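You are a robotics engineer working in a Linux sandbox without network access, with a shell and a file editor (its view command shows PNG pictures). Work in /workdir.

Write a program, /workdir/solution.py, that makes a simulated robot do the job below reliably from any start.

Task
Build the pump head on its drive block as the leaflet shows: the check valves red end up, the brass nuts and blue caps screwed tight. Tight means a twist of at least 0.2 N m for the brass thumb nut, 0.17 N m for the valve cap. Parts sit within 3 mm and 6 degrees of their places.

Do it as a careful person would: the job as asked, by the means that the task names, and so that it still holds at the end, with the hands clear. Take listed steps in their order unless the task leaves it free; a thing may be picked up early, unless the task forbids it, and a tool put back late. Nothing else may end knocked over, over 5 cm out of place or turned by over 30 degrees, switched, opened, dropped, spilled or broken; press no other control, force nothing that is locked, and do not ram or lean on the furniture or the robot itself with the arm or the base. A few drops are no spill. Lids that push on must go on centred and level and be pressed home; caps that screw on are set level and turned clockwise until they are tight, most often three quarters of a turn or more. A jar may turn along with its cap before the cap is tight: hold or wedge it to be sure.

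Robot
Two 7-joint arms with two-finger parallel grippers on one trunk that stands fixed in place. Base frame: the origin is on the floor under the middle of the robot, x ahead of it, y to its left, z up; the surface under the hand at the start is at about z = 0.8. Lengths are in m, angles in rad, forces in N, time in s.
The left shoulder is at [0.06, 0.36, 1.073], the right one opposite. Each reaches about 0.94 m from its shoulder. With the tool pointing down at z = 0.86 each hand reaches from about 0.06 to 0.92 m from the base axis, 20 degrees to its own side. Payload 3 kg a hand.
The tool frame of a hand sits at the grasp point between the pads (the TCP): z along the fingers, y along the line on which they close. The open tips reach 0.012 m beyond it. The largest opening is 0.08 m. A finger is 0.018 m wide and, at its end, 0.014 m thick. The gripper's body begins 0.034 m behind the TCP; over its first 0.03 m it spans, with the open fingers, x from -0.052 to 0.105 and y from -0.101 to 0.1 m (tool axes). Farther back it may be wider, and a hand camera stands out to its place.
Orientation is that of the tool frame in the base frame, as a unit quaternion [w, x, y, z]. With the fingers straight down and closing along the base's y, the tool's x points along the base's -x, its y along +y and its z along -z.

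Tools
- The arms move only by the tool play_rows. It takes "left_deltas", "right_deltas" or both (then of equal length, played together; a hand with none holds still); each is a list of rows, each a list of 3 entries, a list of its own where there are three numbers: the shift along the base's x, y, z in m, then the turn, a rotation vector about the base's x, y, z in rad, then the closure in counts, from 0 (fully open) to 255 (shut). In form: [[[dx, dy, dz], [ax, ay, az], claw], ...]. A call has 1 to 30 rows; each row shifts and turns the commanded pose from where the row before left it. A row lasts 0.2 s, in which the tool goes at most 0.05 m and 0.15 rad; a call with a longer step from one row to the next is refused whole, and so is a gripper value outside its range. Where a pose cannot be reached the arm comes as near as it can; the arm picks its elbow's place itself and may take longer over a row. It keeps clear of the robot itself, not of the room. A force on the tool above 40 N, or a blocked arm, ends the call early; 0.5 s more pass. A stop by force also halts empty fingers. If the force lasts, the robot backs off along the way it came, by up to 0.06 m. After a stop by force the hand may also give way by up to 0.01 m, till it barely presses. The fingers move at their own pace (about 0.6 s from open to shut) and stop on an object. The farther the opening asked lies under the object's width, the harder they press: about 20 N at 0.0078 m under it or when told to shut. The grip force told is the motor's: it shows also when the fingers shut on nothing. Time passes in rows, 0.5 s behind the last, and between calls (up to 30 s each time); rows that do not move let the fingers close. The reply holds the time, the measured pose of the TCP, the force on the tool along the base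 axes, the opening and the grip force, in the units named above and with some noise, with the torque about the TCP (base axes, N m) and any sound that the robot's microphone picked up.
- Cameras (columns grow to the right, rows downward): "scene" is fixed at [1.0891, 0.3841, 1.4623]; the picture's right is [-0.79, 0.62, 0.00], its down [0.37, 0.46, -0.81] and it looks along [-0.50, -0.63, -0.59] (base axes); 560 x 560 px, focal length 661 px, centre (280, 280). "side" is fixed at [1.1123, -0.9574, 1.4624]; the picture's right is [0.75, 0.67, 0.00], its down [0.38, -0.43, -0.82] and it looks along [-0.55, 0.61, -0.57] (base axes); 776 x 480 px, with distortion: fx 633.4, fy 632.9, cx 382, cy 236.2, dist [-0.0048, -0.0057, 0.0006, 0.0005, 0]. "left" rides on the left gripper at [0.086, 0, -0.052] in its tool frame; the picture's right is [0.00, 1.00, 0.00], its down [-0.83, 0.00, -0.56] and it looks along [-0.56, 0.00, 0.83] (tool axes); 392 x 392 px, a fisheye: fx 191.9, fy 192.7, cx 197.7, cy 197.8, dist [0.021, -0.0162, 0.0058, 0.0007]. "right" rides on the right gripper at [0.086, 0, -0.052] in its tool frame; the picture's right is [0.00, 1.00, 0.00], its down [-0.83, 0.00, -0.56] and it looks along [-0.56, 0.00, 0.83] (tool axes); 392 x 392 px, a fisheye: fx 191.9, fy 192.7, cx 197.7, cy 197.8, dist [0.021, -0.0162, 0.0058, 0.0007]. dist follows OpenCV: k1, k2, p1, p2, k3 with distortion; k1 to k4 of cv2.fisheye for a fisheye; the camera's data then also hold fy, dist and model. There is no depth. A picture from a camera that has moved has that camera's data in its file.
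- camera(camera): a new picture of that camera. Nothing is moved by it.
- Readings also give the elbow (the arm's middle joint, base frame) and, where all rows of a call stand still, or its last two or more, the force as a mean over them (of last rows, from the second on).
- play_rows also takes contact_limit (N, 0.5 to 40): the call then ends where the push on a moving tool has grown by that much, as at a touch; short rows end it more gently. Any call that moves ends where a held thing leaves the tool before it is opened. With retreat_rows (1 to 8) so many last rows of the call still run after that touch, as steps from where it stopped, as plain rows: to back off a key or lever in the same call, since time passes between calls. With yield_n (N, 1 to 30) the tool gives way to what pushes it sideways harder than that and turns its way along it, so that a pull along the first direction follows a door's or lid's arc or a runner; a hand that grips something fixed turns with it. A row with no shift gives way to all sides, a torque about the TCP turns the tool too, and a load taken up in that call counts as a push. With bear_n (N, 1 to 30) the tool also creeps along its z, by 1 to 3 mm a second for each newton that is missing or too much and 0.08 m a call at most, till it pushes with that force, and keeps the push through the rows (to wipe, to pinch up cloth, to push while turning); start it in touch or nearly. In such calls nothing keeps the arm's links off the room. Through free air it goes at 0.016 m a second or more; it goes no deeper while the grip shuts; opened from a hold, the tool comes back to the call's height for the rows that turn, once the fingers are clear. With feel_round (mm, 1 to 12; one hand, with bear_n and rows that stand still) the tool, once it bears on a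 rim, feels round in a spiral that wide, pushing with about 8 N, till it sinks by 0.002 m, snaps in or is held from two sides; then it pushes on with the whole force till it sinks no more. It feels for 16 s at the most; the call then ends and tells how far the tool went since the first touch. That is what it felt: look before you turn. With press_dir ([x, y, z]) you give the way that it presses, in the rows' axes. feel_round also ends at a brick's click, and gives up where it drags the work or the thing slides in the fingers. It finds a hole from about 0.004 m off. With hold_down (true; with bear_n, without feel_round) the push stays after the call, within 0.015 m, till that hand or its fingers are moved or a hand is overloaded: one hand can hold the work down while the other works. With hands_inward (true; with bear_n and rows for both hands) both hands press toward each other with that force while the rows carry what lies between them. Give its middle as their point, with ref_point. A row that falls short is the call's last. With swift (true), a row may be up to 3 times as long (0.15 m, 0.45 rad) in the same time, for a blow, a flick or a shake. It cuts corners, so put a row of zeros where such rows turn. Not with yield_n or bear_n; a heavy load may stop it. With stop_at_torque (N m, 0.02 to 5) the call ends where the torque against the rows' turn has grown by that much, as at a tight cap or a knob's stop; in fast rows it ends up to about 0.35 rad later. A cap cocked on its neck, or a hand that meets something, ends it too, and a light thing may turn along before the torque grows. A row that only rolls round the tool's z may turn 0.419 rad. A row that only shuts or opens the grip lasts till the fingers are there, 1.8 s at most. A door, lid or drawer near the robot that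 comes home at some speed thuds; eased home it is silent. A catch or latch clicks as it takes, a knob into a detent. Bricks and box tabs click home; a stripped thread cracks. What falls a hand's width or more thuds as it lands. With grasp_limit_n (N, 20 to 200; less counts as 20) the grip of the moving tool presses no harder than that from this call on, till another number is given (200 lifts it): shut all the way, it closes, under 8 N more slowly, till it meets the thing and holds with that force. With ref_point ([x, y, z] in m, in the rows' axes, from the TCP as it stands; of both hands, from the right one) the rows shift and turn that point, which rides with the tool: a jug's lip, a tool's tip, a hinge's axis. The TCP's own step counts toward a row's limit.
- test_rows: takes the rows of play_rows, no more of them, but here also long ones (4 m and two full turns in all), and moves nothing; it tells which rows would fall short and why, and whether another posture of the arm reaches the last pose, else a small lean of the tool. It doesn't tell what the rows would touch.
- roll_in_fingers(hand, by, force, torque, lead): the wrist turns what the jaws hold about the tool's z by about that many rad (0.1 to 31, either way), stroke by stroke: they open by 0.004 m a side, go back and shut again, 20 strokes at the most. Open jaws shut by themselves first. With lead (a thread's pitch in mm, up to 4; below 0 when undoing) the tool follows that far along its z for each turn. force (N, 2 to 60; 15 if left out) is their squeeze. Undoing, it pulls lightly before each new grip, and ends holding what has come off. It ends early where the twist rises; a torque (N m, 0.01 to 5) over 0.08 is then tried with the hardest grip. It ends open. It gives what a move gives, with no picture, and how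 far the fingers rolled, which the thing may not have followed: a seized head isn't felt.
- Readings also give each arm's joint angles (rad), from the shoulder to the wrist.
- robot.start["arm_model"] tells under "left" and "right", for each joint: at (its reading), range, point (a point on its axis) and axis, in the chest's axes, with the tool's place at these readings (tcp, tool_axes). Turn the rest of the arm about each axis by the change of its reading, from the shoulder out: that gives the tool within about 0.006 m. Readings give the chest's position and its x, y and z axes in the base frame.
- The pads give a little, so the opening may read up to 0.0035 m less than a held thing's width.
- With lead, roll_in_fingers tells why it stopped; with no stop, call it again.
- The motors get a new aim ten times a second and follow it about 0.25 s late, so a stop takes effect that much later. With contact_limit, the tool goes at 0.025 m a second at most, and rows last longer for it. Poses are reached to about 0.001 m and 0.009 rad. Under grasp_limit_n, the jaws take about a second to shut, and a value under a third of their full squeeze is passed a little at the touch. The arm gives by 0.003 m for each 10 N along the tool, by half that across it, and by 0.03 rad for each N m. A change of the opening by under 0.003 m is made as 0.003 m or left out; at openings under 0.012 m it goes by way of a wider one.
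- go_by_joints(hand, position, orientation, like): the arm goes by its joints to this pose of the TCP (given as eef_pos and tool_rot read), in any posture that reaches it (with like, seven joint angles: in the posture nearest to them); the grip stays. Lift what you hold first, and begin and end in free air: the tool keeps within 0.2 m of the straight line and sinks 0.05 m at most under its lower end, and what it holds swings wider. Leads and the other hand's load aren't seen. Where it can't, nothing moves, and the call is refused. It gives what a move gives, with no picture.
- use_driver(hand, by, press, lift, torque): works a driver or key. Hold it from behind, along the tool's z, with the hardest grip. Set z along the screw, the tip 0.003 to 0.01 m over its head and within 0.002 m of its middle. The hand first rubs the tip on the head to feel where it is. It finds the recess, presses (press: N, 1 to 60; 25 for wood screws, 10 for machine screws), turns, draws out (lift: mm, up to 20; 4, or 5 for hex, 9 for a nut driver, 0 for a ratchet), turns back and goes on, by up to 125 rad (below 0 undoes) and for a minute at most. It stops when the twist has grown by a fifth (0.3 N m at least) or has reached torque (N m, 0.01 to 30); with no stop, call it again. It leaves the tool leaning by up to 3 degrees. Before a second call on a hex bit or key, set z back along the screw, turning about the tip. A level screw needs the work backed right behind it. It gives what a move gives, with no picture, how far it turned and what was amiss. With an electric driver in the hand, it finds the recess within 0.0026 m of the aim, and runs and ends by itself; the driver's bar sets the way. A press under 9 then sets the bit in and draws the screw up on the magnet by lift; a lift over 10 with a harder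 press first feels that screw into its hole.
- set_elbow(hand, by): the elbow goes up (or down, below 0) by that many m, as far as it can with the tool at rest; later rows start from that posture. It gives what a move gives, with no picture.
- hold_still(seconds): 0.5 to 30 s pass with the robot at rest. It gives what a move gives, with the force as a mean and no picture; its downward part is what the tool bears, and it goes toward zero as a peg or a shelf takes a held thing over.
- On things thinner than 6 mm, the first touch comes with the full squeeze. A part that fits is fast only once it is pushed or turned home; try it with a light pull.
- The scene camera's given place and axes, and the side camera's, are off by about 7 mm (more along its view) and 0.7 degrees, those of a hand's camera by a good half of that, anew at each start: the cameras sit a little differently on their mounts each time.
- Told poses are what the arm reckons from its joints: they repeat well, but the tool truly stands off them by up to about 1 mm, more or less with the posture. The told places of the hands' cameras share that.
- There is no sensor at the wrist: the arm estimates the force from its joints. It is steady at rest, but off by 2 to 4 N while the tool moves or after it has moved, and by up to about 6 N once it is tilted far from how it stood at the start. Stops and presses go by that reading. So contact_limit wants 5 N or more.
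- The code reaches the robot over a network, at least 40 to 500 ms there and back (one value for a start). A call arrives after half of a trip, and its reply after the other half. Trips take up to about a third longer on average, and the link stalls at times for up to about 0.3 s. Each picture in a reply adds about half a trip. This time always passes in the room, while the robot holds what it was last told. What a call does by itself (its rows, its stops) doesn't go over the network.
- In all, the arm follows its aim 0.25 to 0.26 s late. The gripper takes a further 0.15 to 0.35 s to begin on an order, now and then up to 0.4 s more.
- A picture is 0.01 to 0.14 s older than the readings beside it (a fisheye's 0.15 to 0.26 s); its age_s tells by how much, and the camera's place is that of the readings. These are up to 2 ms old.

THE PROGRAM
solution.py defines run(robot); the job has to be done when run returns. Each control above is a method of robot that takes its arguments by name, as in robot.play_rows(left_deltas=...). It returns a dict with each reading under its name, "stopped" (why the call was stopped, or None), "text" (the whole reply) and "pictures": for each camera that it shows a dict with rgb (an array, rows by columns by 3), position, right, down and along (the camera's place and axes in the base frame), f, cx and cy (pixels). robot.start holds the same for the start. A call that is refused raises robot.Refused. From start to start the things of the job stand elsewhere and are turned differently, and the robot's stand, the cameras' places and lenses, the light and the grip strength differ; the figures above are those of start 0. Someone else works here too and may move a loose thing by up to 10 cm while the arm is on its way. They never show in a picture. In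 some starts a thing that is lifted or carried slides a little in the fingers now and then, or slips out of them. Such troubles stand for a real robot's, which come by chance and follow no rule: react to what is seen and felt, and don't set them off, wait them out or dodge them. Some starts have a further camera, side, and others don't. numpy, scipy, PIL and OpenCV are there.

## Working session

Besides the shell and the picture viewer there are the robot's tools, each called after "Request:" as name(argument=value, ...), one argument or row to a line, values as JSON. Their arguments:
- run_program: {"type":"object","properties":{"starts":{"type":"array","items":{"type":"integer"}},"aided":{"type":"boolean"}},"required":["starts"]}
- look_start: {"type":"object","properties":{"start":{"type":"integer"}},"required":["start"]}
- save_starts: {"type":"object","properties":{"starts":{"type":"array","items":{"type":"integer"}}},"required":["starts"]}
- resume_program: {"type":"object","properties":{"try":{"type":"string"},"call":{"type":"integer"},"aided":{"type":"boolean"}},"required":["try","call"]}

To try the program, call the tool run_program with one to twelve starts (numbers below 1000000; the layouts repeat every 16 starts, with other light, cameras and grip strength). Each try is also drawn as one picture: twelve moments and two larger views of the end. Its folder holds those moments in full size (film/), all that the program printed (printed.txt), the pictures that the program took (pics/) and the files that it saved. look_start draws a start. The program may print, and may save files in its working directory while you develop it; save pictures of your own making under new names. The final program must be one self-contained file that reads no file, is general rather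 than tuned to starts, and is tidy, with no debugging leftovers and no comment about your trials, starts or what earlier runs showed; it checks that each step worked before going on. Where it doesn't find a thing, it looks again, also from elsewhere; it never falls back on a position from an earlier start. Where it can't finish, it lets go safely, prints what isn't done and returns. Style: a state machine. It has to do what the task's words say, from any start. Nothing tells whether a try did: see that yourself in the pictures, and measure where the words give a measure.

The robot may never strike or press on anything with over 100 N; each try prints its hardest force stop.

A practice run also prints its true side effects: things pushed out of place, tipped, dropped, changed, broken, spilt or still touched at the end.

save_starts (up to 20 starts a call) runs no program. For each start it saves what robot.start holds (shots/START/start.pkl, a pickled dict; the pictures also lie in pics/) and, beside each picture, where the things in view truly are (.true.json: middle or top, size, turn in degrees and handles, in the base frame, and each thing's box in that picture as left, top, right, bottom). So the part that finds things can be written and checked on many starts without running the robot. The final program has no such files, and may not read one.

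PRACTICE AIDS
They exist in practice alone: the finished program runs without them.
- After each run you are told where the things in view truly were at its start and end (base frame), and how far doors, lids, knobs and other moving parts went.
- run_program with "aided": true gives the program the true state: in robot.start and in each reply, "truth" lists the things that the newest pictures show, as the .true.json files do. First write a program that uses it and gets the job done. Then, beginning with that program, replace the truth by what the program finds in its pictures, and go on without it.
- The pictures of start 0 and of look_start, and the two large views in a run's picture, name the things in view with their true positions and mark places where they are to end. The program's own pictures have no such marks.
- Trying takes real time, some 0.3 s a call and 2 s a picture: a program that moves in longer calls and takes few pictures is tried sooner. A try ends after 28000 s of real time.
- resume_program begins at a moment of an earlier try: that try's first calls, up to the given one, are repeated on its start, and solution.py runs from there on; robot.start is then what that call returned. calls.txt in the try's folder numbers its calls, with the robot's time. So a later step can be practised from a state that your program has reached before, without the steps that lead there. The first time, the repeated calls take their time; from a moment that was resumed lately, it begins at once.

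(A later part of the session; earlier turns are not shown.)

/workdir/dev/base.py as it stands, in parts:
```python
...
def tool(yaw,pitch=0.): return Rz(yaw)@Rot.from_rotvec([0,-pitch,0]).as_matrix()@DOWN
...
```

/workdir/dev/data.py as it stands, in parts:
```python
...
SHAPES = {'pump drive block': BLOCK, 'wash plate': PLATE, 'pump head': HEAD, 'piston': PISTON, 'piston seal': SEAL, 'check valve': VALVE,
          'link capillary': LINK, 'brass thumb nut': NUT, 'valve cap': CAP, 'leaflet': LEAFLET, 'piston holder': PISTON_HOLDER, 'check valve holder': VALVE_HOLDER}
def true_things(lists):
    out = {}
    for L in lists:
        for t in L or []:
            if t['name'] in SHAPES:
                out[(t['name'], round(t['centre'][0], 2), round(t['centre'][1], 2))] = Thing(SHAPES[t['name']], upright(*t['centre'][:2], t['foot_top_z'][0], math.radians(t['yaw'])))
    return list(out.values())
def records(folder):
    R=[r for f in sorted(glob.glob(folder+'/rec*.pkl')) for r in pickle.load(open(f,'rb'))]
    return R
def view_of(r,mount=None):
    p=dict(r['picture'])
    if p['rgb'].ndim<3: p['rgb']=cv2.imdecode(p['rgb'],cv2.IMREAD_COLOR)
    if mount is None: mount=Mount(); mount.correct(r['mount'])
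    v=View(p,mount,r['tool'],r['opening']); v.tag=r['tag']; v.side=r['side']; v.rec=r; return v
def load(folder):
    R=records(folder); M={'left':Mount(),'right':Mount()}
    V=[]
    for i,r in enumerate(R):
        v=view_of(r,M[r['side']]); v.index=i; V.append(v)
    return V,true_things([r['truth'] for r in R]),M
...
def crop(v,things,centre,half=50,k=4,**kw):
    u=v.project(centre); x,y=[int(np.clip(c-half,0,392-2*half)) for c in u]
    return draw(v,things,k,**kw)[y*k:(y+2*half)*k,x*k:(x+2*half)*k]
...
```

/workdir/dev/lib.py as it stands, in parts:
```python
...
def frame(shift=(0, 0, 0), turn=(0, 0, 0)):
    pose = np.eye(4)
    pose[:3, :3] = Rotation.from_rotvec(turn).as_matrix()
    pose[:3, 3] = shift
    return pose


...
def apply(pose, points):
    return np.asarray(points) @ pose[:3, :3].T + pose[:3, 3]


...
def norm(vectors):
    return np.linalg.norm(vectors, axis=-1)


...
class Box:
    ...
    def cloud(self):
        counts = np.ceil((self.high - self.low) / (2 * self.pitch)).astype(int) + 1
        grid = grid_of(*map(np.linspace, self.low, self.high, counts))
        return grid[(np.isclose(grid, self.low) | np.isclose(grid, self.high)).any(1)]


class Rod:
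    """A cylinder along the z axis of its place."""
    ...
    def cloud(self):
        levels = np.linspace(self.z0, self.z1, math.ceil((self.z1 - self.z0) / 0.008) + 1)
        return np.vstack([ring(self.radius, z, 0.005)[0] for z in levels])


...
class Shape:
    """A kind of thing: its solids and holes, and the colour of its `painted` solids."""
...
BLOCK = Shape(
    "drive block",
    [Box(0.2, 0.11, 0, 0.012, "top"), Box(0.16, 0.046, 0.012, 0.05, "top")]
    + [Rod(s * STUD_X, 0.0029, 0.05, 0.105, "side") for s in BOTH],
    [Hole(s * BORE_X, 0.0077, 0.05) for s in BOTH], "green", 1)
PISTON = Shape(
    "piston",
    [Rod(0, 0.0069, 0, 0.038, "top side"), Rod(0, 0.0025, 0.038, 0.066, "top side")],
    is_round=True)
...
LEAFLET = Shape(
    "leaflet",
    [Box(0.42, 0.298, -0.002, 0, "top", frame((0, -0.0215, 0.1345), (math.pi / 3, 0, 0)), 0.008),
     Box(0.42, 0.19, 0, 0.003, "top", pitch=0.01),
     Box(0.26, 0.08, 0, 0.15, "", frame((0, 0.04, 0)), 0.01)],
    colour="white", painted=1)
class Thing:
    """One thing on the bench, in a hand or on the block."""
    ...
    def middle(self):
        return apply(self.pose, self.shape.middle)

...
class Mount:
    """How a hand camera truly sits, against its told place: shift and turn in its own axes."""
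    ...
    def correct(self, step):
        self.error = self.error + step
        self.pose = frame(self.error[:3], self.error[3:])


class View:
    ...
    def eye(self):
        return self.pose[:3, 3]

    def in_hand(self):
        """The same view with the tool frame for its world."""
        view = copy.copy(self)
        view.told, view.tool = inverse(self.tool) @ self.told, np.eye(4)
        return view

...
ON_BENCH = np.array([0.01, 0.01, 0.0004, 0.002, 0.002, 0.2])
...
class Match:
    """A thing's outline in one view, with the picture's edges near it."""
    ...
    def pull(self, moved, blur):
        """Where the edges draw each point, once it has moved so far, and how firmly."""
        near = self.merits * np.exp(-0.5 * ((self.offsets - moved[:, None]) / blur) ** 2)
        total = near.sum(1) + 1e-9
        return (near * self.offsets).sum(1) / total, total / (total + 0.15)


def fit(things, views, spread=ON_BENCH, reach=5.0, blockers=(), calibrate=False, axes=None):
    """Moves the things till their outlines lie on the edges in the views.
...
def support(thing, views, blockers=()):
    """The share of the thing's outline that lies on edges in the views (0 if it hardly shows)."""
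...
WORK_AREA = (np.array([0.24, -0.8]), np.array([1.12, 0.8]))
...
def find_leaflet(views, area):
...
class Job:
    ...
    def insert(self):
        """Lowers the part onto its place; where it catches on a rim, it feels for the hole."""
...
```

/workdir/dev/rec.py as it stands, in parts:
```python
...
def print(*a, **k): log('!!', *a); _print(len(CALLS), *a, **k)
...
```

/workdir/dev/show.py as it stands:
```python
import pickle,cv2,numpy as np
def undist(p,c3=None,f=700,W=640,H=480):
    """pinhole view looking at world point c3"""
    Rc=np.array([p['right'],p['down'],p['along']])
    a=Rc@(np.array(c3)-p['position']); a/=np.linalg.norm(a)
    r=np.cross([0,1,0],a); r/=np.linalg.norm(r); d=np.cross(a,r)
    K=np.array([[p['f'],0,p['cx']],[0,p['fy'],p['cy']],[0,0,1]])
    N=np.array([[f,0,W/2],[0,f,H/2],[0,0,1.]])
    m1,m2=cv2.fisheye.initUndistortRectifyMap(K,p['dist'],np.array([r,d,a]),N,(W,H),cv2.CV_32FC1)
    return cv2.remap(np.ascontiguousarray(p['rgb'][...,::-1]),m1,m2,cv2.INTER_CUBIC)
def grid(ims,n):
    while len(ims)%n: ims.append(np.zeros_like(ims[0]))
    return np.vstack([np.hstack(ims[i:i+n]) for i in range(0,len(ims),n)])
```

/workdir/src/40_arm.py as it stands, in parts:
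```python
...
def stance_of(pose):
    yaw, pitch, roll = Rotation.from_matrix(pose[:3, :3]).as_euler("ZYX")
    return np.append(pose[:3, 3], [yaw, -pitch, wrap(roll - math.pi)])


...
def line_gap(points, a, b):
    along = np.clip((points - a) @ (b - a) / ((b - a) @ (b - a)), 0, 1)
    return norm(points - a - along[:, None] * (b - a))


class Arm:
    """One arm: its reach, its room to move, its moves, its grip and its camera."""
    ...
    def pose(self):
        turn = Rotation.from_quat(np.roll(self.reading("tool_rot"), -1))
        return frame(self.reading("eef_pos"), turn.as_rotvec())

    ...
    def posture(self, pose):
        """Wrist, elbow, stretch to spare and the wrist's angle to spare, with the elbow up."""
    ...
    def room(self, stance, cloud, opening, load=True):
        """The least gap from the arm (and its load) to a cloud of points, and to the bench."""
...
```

View /workdir/v/a.png

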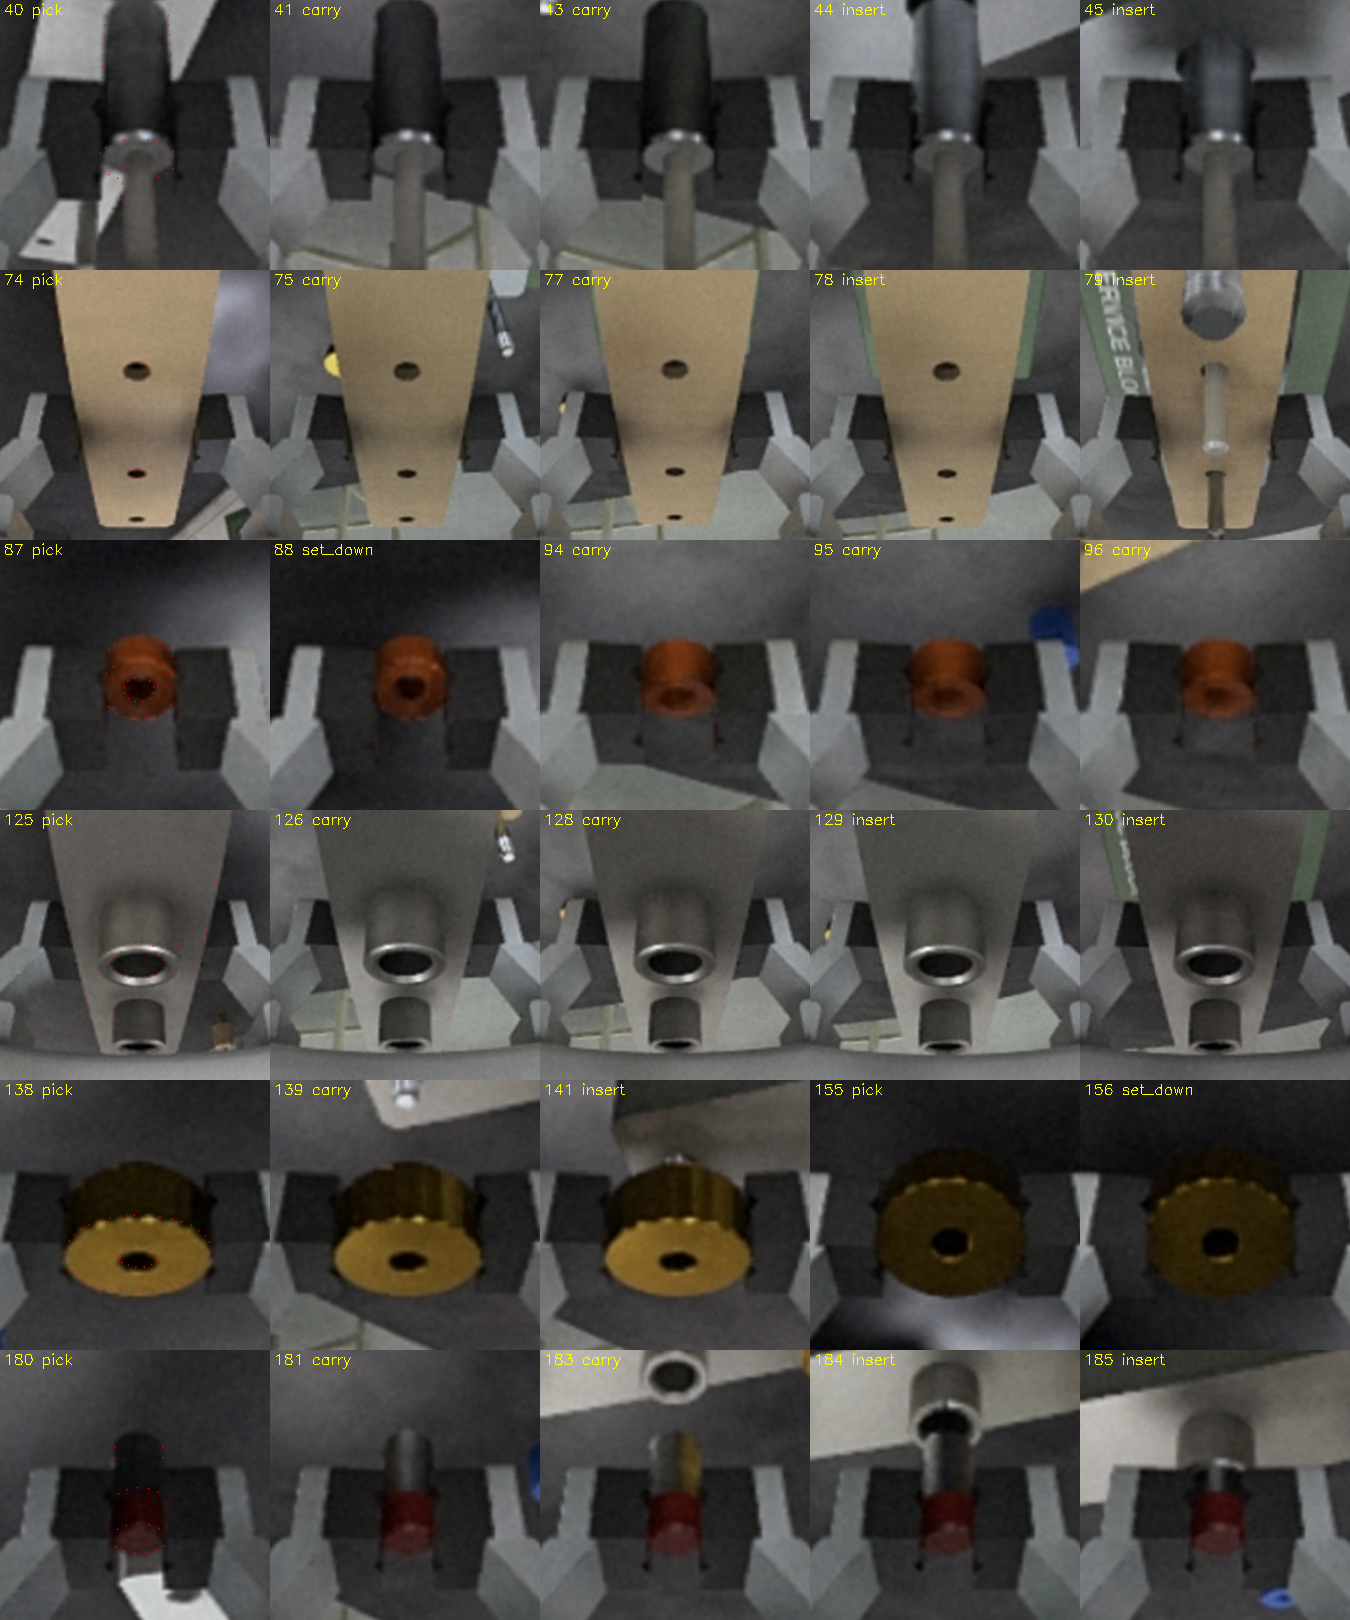

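```bash
cd /workdir; cat > dev/s2.py <<'E'
import sys; sys.path.insert(0,'/workdir/dev')
from data import *
NAMES={s.name:s for s in SHAPES.values()}
G=pickle.load(open('v/held.pkl','rb'))
def scan(shape,hold,v,reach=22):
    t=Thing(shape,hold); m=Match(t,v,(),reach)
    gain=m.by_thing[:,2]; w=gain**2/ (gain**2).sum()
    zs=np.arange(-0.004,0.0121,0.00025)
    return zs,np.array([ (m.pull(gain*z,0.6)[1]*w).sum() for z in zs])
for g in G:
    shape=NAMES[g['name']]; out=[]
    hold=g['recs'][1]['held'][1] if len(g['recs'])>1 else g['hold']
    hold=hold.copy(); y=hold[1,3]; hold=g['hold'].copy(); hold[1,3]=y
    for r,i in zip(g['recs'],g['idx']):
        v=view_of(r).in_hand()
        zs,s=scan(shape,hold,v)
        near=np.abs(zs)<=0.001
        a=s[near].argmax(); b=s[~near].argmax()
        out.append(f"{zs[near][a]*1e3:+.1f}:{s[near][a]:.2f}|{zs[~near][b]*1e3:+.0f}:{s[~near][b]:.2f}")
    print(g['start'],g['name'][-6:],' '.join(out))
E
export OMP_NUM_THREADS=1; python3 dev/s2.py
```

```text
15 piston +0.8:0.44|+1:0.62 +0.3:0.51|+2:0.54 +0.8:0.58|+1:0.53 +0.5:0.55|+2:0.60 +0.8:0.39|+2:0.47 +0.8:0.43|+1:0.49
15 piston +0.8:0.43|+2:0.57 +0.3:0.54|+2:0.61 +0.8:0.37|+2:0.57 +0.8:0.33|+2:0.60
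15 piston +0.8:0.51|+1:0.57 +0.8:0.53|+1:0.61 +0.8:0.45|+1:0.56 +0.8:0.61|+1:0.62 +0.8:0.46|+1:0.51 +0.8:0.39|+1:0.52
15  plate -0.2:0.77|-1:0.43 +0.0:0.70|+1:0.38 -0.2:0.59|-1:0.34 +0.3:0.74|+1:0.53 -0.2:0.73|+1:0.38 -0.2:0.43|-1:0.28
15 n seal +0.3:0.60|+1:0.39 +0.3:0.56|+1:0.36
15 n seal -0.5:0.67|-1:0.52 -0.5:0.52|-1:0.33 -0.7:0.55|-1:0.46 -0.5:0.55|-1:0.38 -0.7:0.52|-1:0.44 -0.7:0.26|+8:0.25
15 n seal +0.3:0.68|+1:0.46 -0.2:0.64|-1:0.32
15 n seal -0.2:0.63|-1:0.43 -0.2:0.55|-1:0.39 -0.2:0.56|-1:0.37 -0.2:0.54|-1:0.35 -0.2:0.60|-1:0.37 -0.2:0.28|+8:0.35
15 p head +0.3:0.66|-1:0.33 +0.3:0.59|+1:0.31 +0.5:0.58|+1:0.42 +0.3:0.58|+1:0.34 +0.0:0.68|-1:0.27 +0.0:0.61|+8:0.22
15 mb nut -0.7:0.80|-1:0.72 -1.0:0.74|-1:0.69 -0.2:0.78|-1:0.39 -0.7:0.74|-1:0.67
15 mb nut +0.5:0.67|+1:0.57 +0.5:0.61|+1:0.53
15 mb nut -0.5:0.78|-1:0.47 -0.2:0.77|-1:0.43 -0.5:0.80|-1:0.51 -0.5:0.79|-1:0.56 -0.5:0.77|-1:0.55 -0.5:0.80|-1:0.58
15  valve -0.7:0.50|-1:0.40 -0.7:0.46|-1:0.38
15  valve -0.7:0.51|-1:0.40 -0.2:0.49|-1:0.21 +0.3:0.51|+8:0.31 +0.0:0.46|+7:0.28 -0.5:0.54|-1:0.37 -0.2:0.43|+7:0.39 -0.5:0.61|-1:0.46 +0.0:0.46|-1:0.28
15  valve +0.3:0.63|+1:0.42 +0.5:0.59|+1:0.52
15  valve +0.0:0.47|+7:0.26 -0.2:0.49|-1:0.27 -0.5:0.55|-1:0.31 +0.5:0.56|+1:0.47 +0.3:0.49|+1:0.28 +0.3:0.55|+7:0.34 +0.0:0.54|+5:0.24
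15  valve -1.0:0.23|+5:0.44 -1.0:0.19|+5:0.43
15  valve -0.7:0.58|-1:0.47 -0.2:0.48|-1:0.23 +0.0:0.51|-1:0.26 -0.5:0.58|-1:0.36 -0.5:0.57|-1:0.37 -0.2:0.55|-1:0.37
15  valve -0.5:0.31|+7:0.41 -0.7:0.19|+6:0.47
2 piston +0.8:0.65|+1:0.65 +0.8:0.35|+2:0.58
2 piston +0.8:0.51|+2:0.60 +0.8:0.43|+2:0.61 +0.5:0.37|+2:0.51
2 piston +0.8:0.45|+1:0.53 +0.8:0.45|+1:0.53 +0.8:0.51|+1:0.61 +0.8:0.50|+1:0.52 +0.8:0.38|+1:0.44 +0.8:0.42|+1:0.43
2 piston +0.8:0.57|+1:0.67 +0.8:0.45|+2:0.62 +0.8:0.48|+2:0.59 +0.8:0.50|+1:0.60 +0.8:0.50|+1:0.51 +0.5:0.52|+1:0.51 +0.5:0.61|+2:0.54
3 piston -0.2:0.44|+2:0.51 +0.0:0.35|+2:0.51 +0.0:0.41|+2:0.58 +0.0:0.38|+2:0.49 +0.3:0.40|+2:0.54 +0.0:0.35|+2:0.57 +0.0:0.40|+2:0.64
3 piston +0.8:0.47|+1:0.62 +0.8:0.53|+1:0.66 +0.8:0.56|+1:0.61 +0.8:0.45|+1:0.62 +0.8:0.57|+1:0.67 +0.3:0.42|+2:0.62
3 piston +0.8:0.29|+2:0.43 +0.5:0.33|+2:0.50
3 piston -0.2:0.35|+2:0.52 +0.8:0.51|+1:0.60
3 piston +0.5:0.47|+2:0.52 +0.3:0.46|+2:0.60 +0.5:0.42|+2:0.59 +0.3:0.39|+2:0.59 +0.3:0.43|+2:0.65
3 piston +0.8:0.30|+2:0.58 +0.8:0.33|+2:0.60 -0.2:0.27|+2:0.56 +0.8:0.34|+2:0.57 +0.8:0.46|+1:0.56 +0.8:0.34|+2:0.51 +0.8:0.41|+1:0.59
3 piston +0.8:0.49|+1:0.65 +0.5:0.39|+2:0.61 +0.5:0.36|+2:0.55 +0.8:0.40|+2:0.60 +0.8:0.40|+1:0.55 +0.0:0.36|+2:0.50 +0.5:0.40|+2:0.62
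3 piston +0.8:0.51|+1:0.63 +0.5:0.42|+2:0.59 +0.5:0.37|+2:0.49 +0.3:0.41|+2:0.50 +0.8:0.51|+1:0.60
7 piston +0.8:0.34|+2:0.52 +0.8:0.41|+1:0.50 +0.8:0.35|+2:0.46 +0.0:0.41|+2:0.56 +0.8:0.47|+1:0.55 +0.8:0.48|+1:0.54
7 piston +0.8:0.41|+1:0.44
9 piston +0.8:0.47|+1:0.59
9 piston +0.8:0.44|+2:0.60 +0.0:0.35|+2:0.57 +0.8:0.46|+2:0.69 +0.8:0.36|+2:0.58 +0.0:0.29|+2:0.42 +0.3:0.14|+6:0.35
13 piston +0.8:0.36|+2:0.57 +0.8:0.42|+2:0.61 +0.8:0.44|+2:0.62
13 piston +0.8:0.61|+1:0.69 +0.8:0.68|+1:0.68 +0.8:0.67|+1:0.68 +0.8:0.65|+1:0.65 +0.8:0.62|+1:0.60 +0.8:0.56|+1:0.54 +0.5:0.61|+1:0.57
13 piston +0.8:0.37|+2:0.60 +0.8:0.36|+2:0.48
13 piston +0.8:0.56|+1:0.59 +0.8:0.45|+1:0.54
13 piston +0.8:0.44|+2:0.59 +0.8:0.44|+2:0.63
13 piston +0.8:0.31|+2:0.51 +0.8:0.48|+1:0.51
```

```bash
cd /workdir; cat > dev/p1.py <<'E'
import sys; sys.path.insert(0,'/workdir/dev')
from data import *
ims=[]
for s,idx in ((15,(36,38,39,40,46,48)),(2,(36,38,39,40))):
    R=records(f'runs/024_start{s}')
    M=Mount(); T0=true_things([r['truth'] for r in R[:36]]); B=[t for t in T0 if t.shape is BLOCK][0]
    vs=[view_of(r,M) for r in R if r['side']=='right' and r['tag']=='calibrate']; M.correct(R[36]['mount'])
    b=Thing(BLOCK,B.pose.copy()); sp=ON_BENCH.copy(); sp[2]=1e-5
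    for reach in (4,3): fit([b],vs,sp,reach=reach,calibrate=True)
    for i in idx:
        v=view_of(R[i],M); T=[t for t in true_things([R[i]['truth']]) if t.shape is PISTON]
        t=min(T,key=lambda t:norm(t.middle[:2]-v.tool[:2,3])); fit([t],[v],np.array([.0005,.0005,1e-5,1e-4,1e-4,1e-4]))
        im=crop(v,[t],apply(t.pose,(0,0,.04)),40,8); im=cv2.resize(im,(400,400),interpolation=cv2.INTER_AREA); im=np.clip(im*1.6,0,255).astype(np.uint8); ims.append(im)
while len(ims)%4: ims.append(ims[0]*0)
cv2.imwrite('/workdir/v/a.png',np.vstack([np.hstack(ims[i:i+4]) for i in range(0,len(ims),4)]))
E
export OMP_NUM_THREADS=1; python3 dev/p1.py
```

```text
(no output)
```

View /workdir/v/a.png

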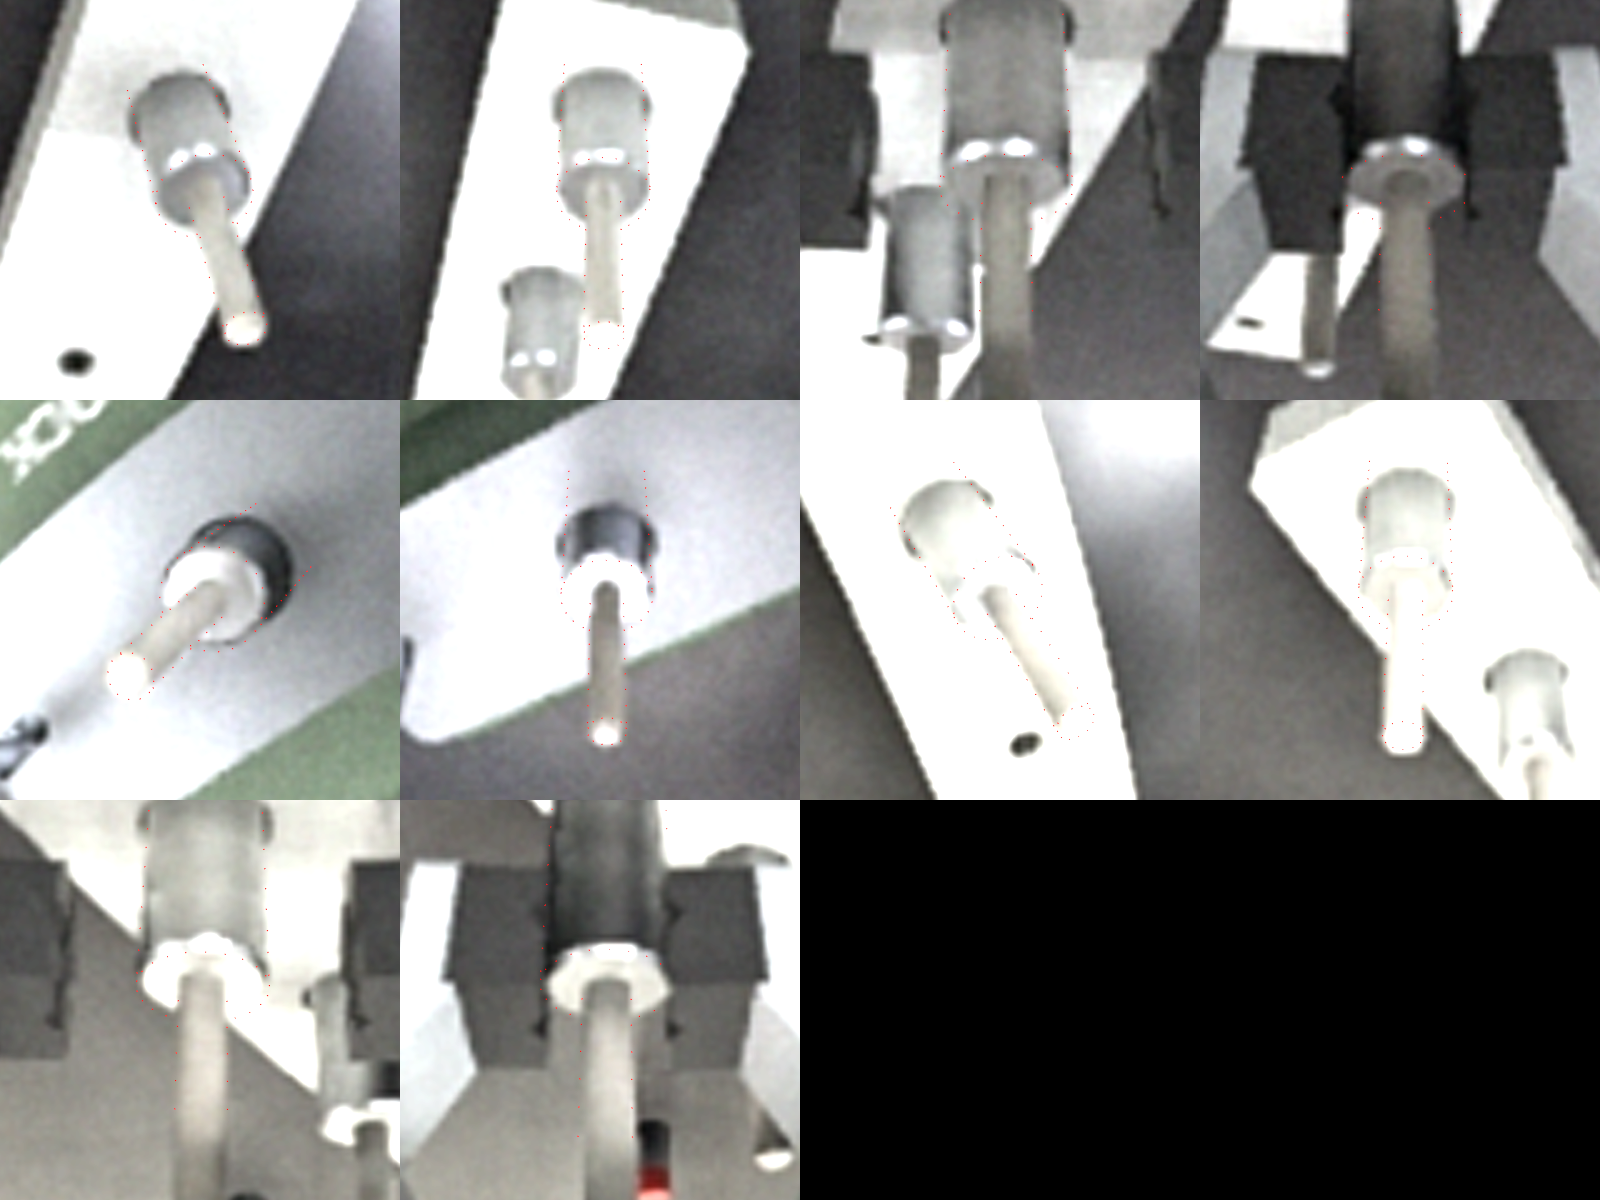

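```bash
cd /workdir; cat > dev/p2.py <<'E'
import sys; sys.path.insert(0,'/workdir/dev')
from data import *
import collections
res=collections.defaultdict(list)
for s in (15,2,7,9,3):
    R=records(f'runs/024_start{s}')
    M=Mount(); T0=true_things([r['truth'] for r in R[:36]]); B=[t for t in T0 if t.shape is BLOCK][0]
    vs=[view_of(r,M) for r in R if r['side']=='right' and r['tag']=='calibrate']; M.correct(R[36]['mount'])
    b=Thing(BLOCK,B.pose.copy()); sp=ON_BENCH.copy(); sp[2]=1e-5
    for reach in (4,3): fit([b],vs,sp,reach=reach,calibrate=True)
    i=36
    while i<min(len(R),60):
        if R[i]['tag'] in('approach','inspect') and R[i]['side']=='right':
            j=i
            while j<len(R) and R[j]['tag']==R[i]['tag']: j+=1
            V=[view_of(r,M) for r in R[i:j]]; T=true_things([R[j-1]['truth']])
            t=min([t for t in T if t.shape is PISTON],key=lambda t:norm(t.middle[:2]-V[-1].tool[:2,3]))
            if norm(t.middle[:2]-V[-1].tool[:2,3])<0.01:
              for h in (0.034,0.035,0.036,0.037,0.038):
                for r in (0.0064,0.0069):
                    S=Shape('p',[Rod(0,r,h-0.001,h,'top'),Rod(0,0.0069,0,h-0.001,'side'),Rod(0,0.0025,h,0.066,'top side')])
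                    f=Thing(S,t.pose.copy()); oth=[o for o in T if o is not t]
                    fit([f],V,np.array([.002,.002,1e-5,1e-4,1e-4,1e-4]),blockers=oth); res[h,r].append(support(f,V,oth))
            i=j
        else: i+=1
for k,v in res.items(): print(k,np.mean(v).round(3),len(v))
E
export OMP_NUM_THREADS=1; python3 dev/p2.py
```

```text
(0.034, 0.0064) 0.636 17
(0.034, 0.0069) 0.638 17
(0.035, 0.0064) 0.647 17
(0.035, 0.0069) 0.651 17
(0.036, 0.0064) 0.648 17
(0.036, 0.0069) 0.651 17
(0.037, 0.0064) 0.648 17
(0.037, 0.0069) 0.641 17
(0.038, 0.0064) 0.633 17
(0.038, 0.0069) 0.625 17
```

```bash
cd /workdir; ls shots | tr '\n' ' '; python3 - <<'E'
import json,glob,collections
c=collections.Counter()
for f in glob.glob('shots/*/pics/000_scene.true.json'):
    d=json.load(open(f)); d=d if isinstance(d,list) else d.get('things',d)
    for t in d: c[t['name'],t.get('tilt'),tuple(t.get('foot_top_z',()))]+=1
for k in sorted(c,key=str): print(k,c[k])
E
sed -n 330,520p runs/024_start15/log.txt | grep -v -E 'stroke|slide' | cut -c1-170
```

```text
0 1 10 11 12 13 14 15 2 3 4 5 6 7 8 9 ('brass thumb nut', 0, (0.8, 0.817)) 32
('check valve holder', 0, (0.8, 0.815)) 1
('check valve', 0, (0.8, 0.824)) 31
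('check valve', 0, (0.806, 0.83)) 1
('leaflet', 0, (0.8, 1.065)) 15
('link capillary', 0, (0.8, 0.847)) 16
('piston holder', 0, (0.8, 0.82)) 16
('piston seal', 0, (0.8, 0.809)) 32
('piston', 0, (0.806, 0.872)) 32
('pump drive block', 0, (0.8, 0.905)) 16
('pump head', 0, (0.8, 0.842)) 16
('valve cap', 0, (0.8, 0.826)) 32
('wash plate', 0, (0.8, 0.818)) 16
 699 TIGHTEN t1223 brass thumb nut@[ 0.7302 -0.3449  0.8943]/0.0 
 712   twist 0.0022 2.3000 True <true [-0.2 -0.1  1.2] z0.896 yaw-3 tilt0>
 717   twisted 24.9000 <true [-0.2 -0.1  1.2] z0.896 yaw-4 tilt0>
 718 SCREW t1251 brass thumb nut@[ 0.7302 -0.3449  0.8965]/0.0 
 718   sector -3.8337 -0.8337 0.7302 -0.3449 0.9125 <true [-0.2 -0.1 -1. ] z0.896 yaw-4 tilt0>
 749 TIGHTEN t1308 brass thumb nut@[ 0.7302 -0.3449  0.8943]/0.0 
 762   twist 0.0020 4.4000 True <true [-0.2 -0.1  1.2] z0.896 yaw-6 tilt0>
 767   twisted 25.5000 <true [-0.2 -0.1  1.2] z0.896 yaw-7 tilt0>
 768 SCREW t1337 brass thumb nut@[ 0.7302 -0.3449  0.8963]/0.0 
 768   sector -3.8337 -0.8337 0.7302 -0.3449 0.9123 <true [-0.2 -0.1 -0.8] z0.896 yaw-7 tilt0>
 799 TIGHTEN t1395 brass thumb nut@[ 0.7302 -0.3449  0.8943]/0.0 
 812   twist 0.0020 27.4000 False <true [-1.2 -0.1  1.2] z0.896 yaw-9 tilt0>
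 812   twisted 27.4000 <true [-1.2 -0.1  1.2] z0.896 yaw-9 tilt0>
 813 SCREW t1416 brass thumb nut@[ 0.7302 -0.3449  0.8963]/0.0 
 813   sector -3.8337 -0.8337 0.7302 -0.3449 0.9123 <true [-1.2 -0.1 -0.8] z0.896 yaw-9 tilt0>
 844 TIGHTEN t1472 brass thumb nut@[ 0.7302 -0.3449  0.8943]/0.0 
 857   twist 0.0021 1.1000 True <true [-1.2 -0.1  1.2] z0.896 yaw-9 tilt0>
 863   twisted 27.4000 <true [-1.2 -0.1  1.2] z0.896 yaw-9 tilt0>
 864 INSPECT t1499 brass thumb nut@[ 0.7302 -0.3449  0.8964]/0.0 
 872   measure drive block [-0.7  0.4 -1.2] merit 0.64 [#167 #168 #169] <true [-0.  -0.1  2.4] z0.8 yaw-27 tilt0>
 872   measure brass thumb nut [0.2 0.3 1. ] merit 0.78 [#167 #168 #169] <true [-0.2 -0.9  1.4] z0.896 yaw-9 tilt0>
 872   seated [0.0002 0.0003 0.001 ] <true [-0.2 -0.9  1.4] z0.896 yaw-9 tilt0>
 872 PLAN t1510  
 872 APPROACH t1510 check valve@[ 0.737  -0.1202  0.8038]/70.3 right [ 0.737 -0.12   0.83   4.369  0.     0.   ] spot [ 0.7 -0.2]
 881   measure check valve [-0.8  0.2  0.3] merit 0.79 [#170 #171 #172] <true [-0.2 -0.1  1.9] z0.806 yaw70 tilt0>
 881 PICK t1536 check valve@[ 0.7362 -0.1199  0.8041]/70.3 
 887   between sup 0.64 #173 <true [-0.2 -0.1  1.9] z0.806 yaw70 tilt0>
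 890   hold [-0.2  -0.25 -0.25] sup 0.55 w 0.0091 [#174] <true [-0.2  0.5  2. ] z0.831 yaw70 tilt0>
 890 !! pick: the check valve has slid in the fingers
 890 RECOVER t1548 check valve@[ 0.7361 -0.1205  0.829 ]/70.6 
 890 SET_DOWN t1548 check valve@[ 0.7361 -0.1205  0.829 ]/70.6 right [ 0.736 -0.12   0.83  -1.914  0.001  0.   ] spot [ 0.7 -0.2]
 893   hold [0.02 0.1  0.03] sup 0.57 w 0.0091 [#175] <true [ 0.  -1.5  2.3] z0.818 yaw70 tilt7>
 896 PLAN t1560 check valve@[ 0.7006 -0.1999  0.8   ]/70.3 
 896 APPROACH t1560 check valve@[ 0.7006 -0.1999  0.8   ]/70.3 right [ 0.701 -0.2    0.826  4.107  0.     0.   ] spot None
 906   measure check valve [-0.5 -0.3 -1.9] merit 0.74 [#176 #177 #178] <true [-0.   0.1  1.9] z0.8 yaw70 tilt0>
 906 PICK t1574 check valve@[ 0.7    -0.2001  0.7981]/70.3 
 913   between sup 0.55 #179 <true [-0.   0.1  1.9] z0.8 yaw70 tilt0>
 916   hold [-0.18  0.14 -0.24] sup 0.51 w 0.0091 [#180] <true [ 0.3 -0.1  2. ] z0.825 yaw70 tilt0>
 916 CARRY t1588 check valve@[ 0.6997 -0.2     0.823 ]/70.3 
 918   hold [-0.14 -0.15 -0.18] sup 0.51 w 0.0091 [#181] <true [-0.1 -0.3  2.2] z0.931 yaw63 tilt0>
 921   hold [-0.16 -0.09 -0.19] sup 0.50 w 0.0091 [#182] <true [ 0.6 -0.3  2.1] z0.931 yaw63 tilt0>
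 923   hold [-0.15  0.27 -0.19] sup 0.41 w 0.0091 [#183] <true [ 0.1 -0.5  2. ] z0.931 yaw63 tilt0>
 923   measure drive block [-0.4 -0.1  0.6] merit 0.63 [#181 #182 #183] <true [ 0.4 -0.1  1.8] z0.8 yaw-27 tilt0>
 923   measure pump head [ 0.6 -0.2 -0.2] merit 0.77 [#181 #182 #183] <true [ 0.3 -0.3  1.5] z0.868 yaw154 tilt0>
 923 INSERT t1600 check valve@[ 0.7669 -0.3635  0.929 ]/63.9 
 929   hold [-0.19 -0.08 -0.24] sup 0.47 w 0.0091 [#184] <true [ 0.1 -0.9  2. ] z0.914 yaw64 tilt0>
 929   over sup 0.66 #184 <true [ 0.4 -0.1  1.8] z0.8 yaw-27 tilt0>
 930   insert 0.0990 0.9000 <true [-0.2  0.2  1.4] z0.898 yaw64 tilt0>
 931   hold [-0.14 -0.21 -0.18] sup 0.30 w 0.0091 [#185] <true [-0.2  0.2  1.4] z0.898 yaw64 tilt0>
 931 !! insert: the check valve has slid in the fingers
 931 RECOVER t1610 check valve@[ 0.7672 -0.3631  0.8966]/64.0 
 931 SET_DOWN t1610 check valve@[ 0.7672 -0.3631  0.8966]/64.0 right [ 0.7   -0.2    0.824 -2.176 -0.     0.   ] spot [ 0.72 -0.48]
 933   hold [0.02 0.03 0.03] sup 0.13 w 0.0091 [#186] <true [ 1.5 -2.1  9. ] z0.823 yaw63 tilt9>
 933 !! set_down: the check valve has slid in the fingers
 933 RECOVER t1616 check valve@[ 0.7195 -0.4799  0.814 ]/63.6 
 933 SET_DOWN t1616 check valve@[ 0.7195 -0.4799  0.814 ]/63.6 right [ 0.7   -0.2    0.824 -2.176 -0.     0.   ] spot [ 0.72 -0.48]
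 935   hold [-0.   -0.25 -0.03] sup 0.44 w 0.0091 [#187] <true [-1.1 -2.2  9.8] z0.824 yaw63 tilt17>
 938 PLAN t1626 check valve@[ 0.7198 -0.4802  0.8   ]/63.5 
 938 APPROACH t1626 check valve@[ 0.7198 -0.4802  0.8   ]/63.5 right [ 0.72  -0.48   0.826  3.727  0.     0.   ] spot None
 946   measure check valve [2.1 0.5 0. ] merit 0.00 [#188 #189 #190] <true [-19.9 -19.3  -7. ] z0.799 yaw135 tilt90>
 946 !! the check valve is not where it was
 946 SEARCH t1637 check valve@[ 0.7198 -0.4802  0.8   ]/63.5 
 957   measure drive block [0.3 1.2 0.5] merit 0.55 [#192 #193 #194 #195] <true [ 0.2 -1.   1.3] z0.8 yaw-27 tilt0>
 957   measure check valve [-3.  -1.5  0.3] merit 0.00 [#192 #193 #194 #195] <true [-14.8 -17.4  -7.3] z0.799 yaw135 tilt90>
 957   stock check valve [0.33[ 0.697 -0.505] 0.01[ 0.749 -0.09 ] 0.00[ 0.933 -0.329] 0.00[ 0.726 -0.125]] <true [-17.8 -18.8  -7. ] z0.799 yaw135 tilt90>
 957 PLAN t1657 check valve@[ 0.7198 -0.4802  0.8   ]/63.5 
 957 APPROACH t1657 check valve@[0.736  0.1023 0.7995]/0.0 right [0.735 0.103 0.825 5.76  0.2   0.   ] spot [0.7  0.06]
 963   measure check valve [-0.2  0.5 -1.2] merit 0.79 [#196 #197 #198] <true [0.1 0.2 1.7] z0.8 yaw117 tilt0>
 963 PICK t1676 check valve@[0.7359 0.1028 0.7983]/-0.0 
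 969   between sup 0.61 #199 <true [0.1 0.2 1.7] z0.8 yaw117 tilt0>
 972   hold [ 0.18 -0.09  0.36] sup 0.68 w 0.0091 [#200] <true [0.4 0.  1.6] z0.825 yaw118 tilt0>
 972 SET_DOWN t1689 check valve@[0.7356 0.1029 0.8234]/0.0 right [ 0.735  0.103  0.824 -0.524  0.2   -0.   ] spot [0.7  0.06]
 974   hold [ 0.18 -0.12  0.35] sup 0.61 w 0.0091 [#201] <true [-0.  -0.7  1.7] z0.817 yaw118 tilt0>
 977 PLAN t1700 check valve@[0.7001 0.0594 0.8   ]/0.0 
 977 APPROACH t1700 check valve@[0.7001 0.0594 0.8   ]/0.0 right [0.7   0.059 0.826 4.451 0.    0.   ] spot None
 984   measure check valve [ 0.4 -0.2 -1.7] merit 0.73 [#202 #203 #204] <true [ 0.5 -0.2  1.7] z0.8 yaw118 tilt0>
 984 PICK t1711 check valve@[0.7005 0.0592 0.7983]/0.0 
 990   between sup 0.60 #205 <true [ 0.5 -0.2  1.7] z0.8 yaw118 tilt0>
 993   hold [-0.12  0.18 -0.09] sup 0.56 w 0.0091 [#206] <true [ 0.1 -0.4  1.7] z0.825 yaw117 tilt0>
 993 CARRY t1723 check valve@[0.6999 0.0594 0.8233]/0.0 
 995   hold [-0.07 -0.03 -0.03] sup 0.54 w 0.0091 [#207] <true [ 0.1 -0.6  1.8] z0.932 yaw91 tilt0>
 998   hold [-0.07 -0.23 -0.03] sup 0.51 w 0.0091 [#208] <true [ 0.2 -0.3  1.4] z0.932 yaw91 tilt0>
1000   hold [-0.04 -0.03 -0.01] sup 0.48 w 0.0091 [#209] <true [-0.2 -0.   1.1] z0.932 yaw91 tilt0>
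1000   measure drive block [-0.2 -1.1 -0.3] merit 0.65 [#207 #208 #209] <true [ 0.4 -0.   1.7] z0.8 yaw-27 tilt0>
1000   measure pump head [ 0.   0.1 -0. ] merit 0.74 [#207 #208 #209] <true [ 0.2 -0.3  1.3] z0.868 yaw154 tilt0>
1000 INSERT t1737 check valve@[ 0.7671 -0.3629  0.9309]/-26.1 
1005   hold [-0.04 -0.24 -0.03] sup 0.45 w 0.0091 [#210] <true [-0.2 -0.7  1.5] z0.914 yaw91 tilt1>
1005   over sup 0.71 #210 <true [ 0.4 -0.   1.7] z0.8 yaw-27 tilt0>
1006   insert 0.0985 3.1000 <true [ 0.5 -0.6  1.7] z0.898 yaw91 tilt1>
1007   hold [-0.03 -0.27 -0.01] sup 0.41 w 0.0091 [#211] <true [ 0.5 -0.6  1.7] z0.898 yaw91 tilt1>
1007 !! insert: the check valve has slid in the fingers
1007 RECOVER t1746 check valve@[ 0.7675 -0.3634  0.8963]/-26.2 
1007 SET_DOWN t1746 check valve@[ 0.7675 -0.3634  0.8963]/-26.2 right [ 0.701  0.059  0.824 -1.832 -0.     0.   ] spot [ 0.72 -0.48]
1009   hold [-0.03  0.09 -0.05] sup 0.61 w 0.0091 [#212] <true [-1.8 -2.9  3.7] z0.818 yaw91 tilt4>
1012 PLAN t1758 check valve@[ 0.7201 -0.4806  0.8   ]/-26.2 
1012 APPROACH t1758 check valve@[ 0.7201 -0.4806  0.8   ]/-26.2 right [ 0.72  -0.481  0.826  3.732  0.     0.   ] spot None
1019   measure check valve [-2.8 -2.6  3.5] merit 0.61 [#213 #214 #215] <true [-0.3  0.1 -3.5] z0.8 yaw91 tilt0>
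1019 PICK t1767 check valve@[ 0.7173 -0.4831  0.8035]/-26.2 
1024   between sup 0.27 #216 <true [-0.3  0.1 -3.5] z0.8 yaw91 tilt0>
1027   hold [-0.1  -0.25 -0.16] sup 0.25 w 0.0087 [#217] <true [-0.7 -0.1 -3.5] z0.825 yaw91 tilt0>
1027 !! pick: the check valve has slid in the fingers
1027 RECOVER t1778 check valve@[ 0.7177 -0.4829  0.8285]/-26.3 
1027 SET_DOWN t1778 check valve@[ 0.7177 -0.4829  0.8285]/-26.3 right [ 0.717 -0.483  0.829 -2.551 -0.    -0.   ] spot [ 0.72 -0.48]
1029   hold [-0.01  0.15  0.01] sup 0.68 w 0.0087 [#218] <true [-1.4 -0.3  1.9] z0.817 yaw91 tilt1>
1032 PLAN t1789 check valve@[ 0.7197 -0.4803  0.8   ]/-26.3 
1032 APPROACH t1789 check valve@[ 0.7197 -0.4803  0.8   ]/-26.3 right [ 0.72  -0.48   0.826  3.73   0.     0.   ] spot None
1039   measure check valve [-1.4 -0.6 -1.9] merit 0.78 [#219 #220 #221] <true [-0.3 -0.1  1.9] z0.8 yaw91 tilt0>
1039 PICK t1798 check valve@[ 0.7183 -0.4809  0.7981]/-26.3 
1046   between sup 0.57 #222 <true [-0.3 -0.1  1.9] z0.8 yaw91 tilt0>
1049   hold [-0.16 -0.05 -0.2 ] sup 0.58 w 0.0091 [#223] <true [ 0.1 -0.4  2.3] z0.825 yaw91 tilt0>
1049 CARRY t1812 check valve@[ 0.7179 -0.4806  0.8227]/-26.2 
1051   hold [-0.13  0.14 -0.16] sup 0.53 w 0.0091 [#224] <true [-0.   0.2  2.2] z0.932 yaw106 tilt1>
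1053   hold [-0.16 -0.18 -0.2 ] sup 0.52 w 0.0091 [#225] <true [0.3 0.1 2.2] z0.932 yaw106 tilt1>
1055   hold [-0.16 -0.22 -0.18] sup 0.48 w 0.0091 [#226] <true [-0.   0.2  2.3] z0.932 yaw106 tilt1>
1055   measure drive block [ 0.1 -0.1 -0.3] merit 0.64 [#224 #225 #226] <true [0.3 0.  2. ] z0.8 yaw-27 tilt0>
1055   measure pump head [0.  0.  0.1] merit 0.76 [#224 #225 #226] <true [ 0.2 -0.3  1.6] z0.868 yaw154 tilt0>
1055 INSERT t1823 check valve@[ 0.767  -0.3632  0.9297]/-11.3 
1061   hold [-0.15  0.25 -0.19] sup 0.47 w 0.0091 [#227] <true [ 0.2 -0.1  1.6] z0.913 yaw106 tilt1>
1061 !! insert: the check valve has slid in the fingers
1061 RECOVER t1831 check valve@[ 0.7679 -0.3629  0.9114]/-11.3 
1061 SET_DOWN t1831 check valve@[ 0.7679 -0.3629  0.9114]/-11.3 right [ 0.718 -0.481  0.824 -2.553 -0.     0.   ] spot [ 0.72 -0.48]
1063   hold [0.01 0.04 0.03] sup 0.69 w 0.0091 [#228] <true [-2.5 -2.5  3.8] z0.818 yaw106 tilt5>
1066 PLAN t1843 check valve@[ 0.7196 -0.4809  0.8   ]/-11.5 
1066 APPROACH t1843 check valve@[ 0.7196 -0.4809  0.8   ]/-11.5 right [ 0.72  -0.481  0.826  3.726  0.     0.   ] spot None
1073   measure check valve [-3.2 -3.1  4.6] merit 0.58 [#229 #230 #231] <true [-0.4  0.  -4.6] z0.8 yaw106 tilt0>
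1073 PICK t1854 check valve@[ 0.7164 -0.484   0.8046]/-11.5 
1081   between sup 0.30 #232 <true [-0.4  0.  -4.6] z0.8 yaw106 tilt0>
1084   hold [-0.12  0.06 -0.19] sup 0.30 w 0.0087 [#233] <true [-0.  -0.6 -4.8] z0.825 yaw107 tilt0>
1084 !! pick: the check valve has slid in the fingers
1084 RECOVER t1868 check valve@[ 0.716  -0.4844  0.8298]/-11.6 
1084 SET_DOWN t1868 check valve@[ 0.716  -0.4844  0.8298]/-11.6 right [ 0.716 -0.484  0.831 -2.558 -0.     0.   ] spot [ 0.72 -0.48]
1086   hold [-0.02  0.07 -0.02] sup 0.73 w 0.0087 [#234] <true [0.1 0.3 2.3] z0.816 yaw107 tilt6>
1089 FINISH t1879 check valve@[ 0.7208 -0.4794  0.8   ]/-11.6 
1091 !! not done: a check valve is not fitted
1091 !! not done: a check valve is not fitted
1091 !! not done: a valve cap is not fitted
1091 !! not done: a valve cap is not fitted
1091 !! not done: a link capillary is not fitted
1091 !! not done: a brass thumb nut was not felt to be tight
```

```bash
cd /workdir; cat > dev/k1.py <<'E'
import sys; sys.path.insert(0,'/workdir/dev')
from data import *
S=pickle.load(open('shots/1/start.pkl','rb'))
class Rb: start=S
def fk(side,q):
    m=S['arm_model'][side]; T=np.eye(4); P=[]; A=[]
    for i in range(7):
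        p=np.add(m['point'][i],S['chest position']); a=np.array(m['axis'][i])
        P.append(apply(T,p)); A.append(T[:3,:3]@a)
        T=T@frame(p,a*(q[i]-m['at'][i]))@frame(-p)
    return np.array(P),np.array(A),apply(T,np.add(m['tcp'],S['chest position']))
C=pickle.load(open('runs/024_start1/calls.pkl','rb'))
T=true_things([c['reply'].get('truth') for c in C[:20]]); L=[t for t in T if t.shape is LEAFLET][0]
print(L.pose)
R=records('runs/024_start1'); 
M={'left':Mount(),'right':Mount()}
for k in M: M[k].correct([r for r in R if r['side']==k and r['tag']=='calibrate'][0]['mount'])
V=[view_of(r,M[r['side']]) for r in R[:8]]
lf=find_leaflet(V,WORK_AREA); print(lf.pose); cl=lf.cloud()
for i in (34,36,38,41,43):
    c=C[i]; q=c['reply']['left_joint angles']; P,A,tcp=fk('left',q)
    arm=Arm(Rb,'left',c['reply']); w,e,st,an=arm.posture(c['pose'])
    print(i,'wrist',P[5],w,'elbow',P[3],e,c['reply']['left_elbow'],'stretch',round(st,3),'room',arm.room(stance_of(c['pose']),cl,0.08))
    if i==43:
        print(P); print(A); print(tcp)
        d=line_gap(cl,P[3],P[5]); k=d.argmin(); print(d[k],cl[k]); ax=A[4]; 
        loc=cl-P[5]; X=ax; Y=A[5]; Z=np.cross(X,Y); loc=np.c_[loc@X,loc@Y,loc@Z]; print(loc[np.argsort(d)[:8]], (P[3]-P[5])@np.c_[X,Y,Z])
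E
export OMP_NUM_THREADS=1; python3 dev/k1.py
```

```text
[[ 0.0175 -0.9998  0.      0.434 ]
 [ 0.9998  0.0175  0.     -0.412 ]
 [ 0.      0.      1.      0.8   ]
 [ 0.      0.      0.      1.    ]]Traceback (most recent call last):
  File "/workdir/dev/k1.py", line 19, in <module>
    lf=find_leaflet(V,WORK_AREA); print(lf.pose); cl=lf.cloud()
  File "/workdir/dev/lib.py", line 747, in find_leaflet
    note("leaflet", finds)
    ^^^^
NameError: name 'note' is not defined. Did you mean: 'None'?
```

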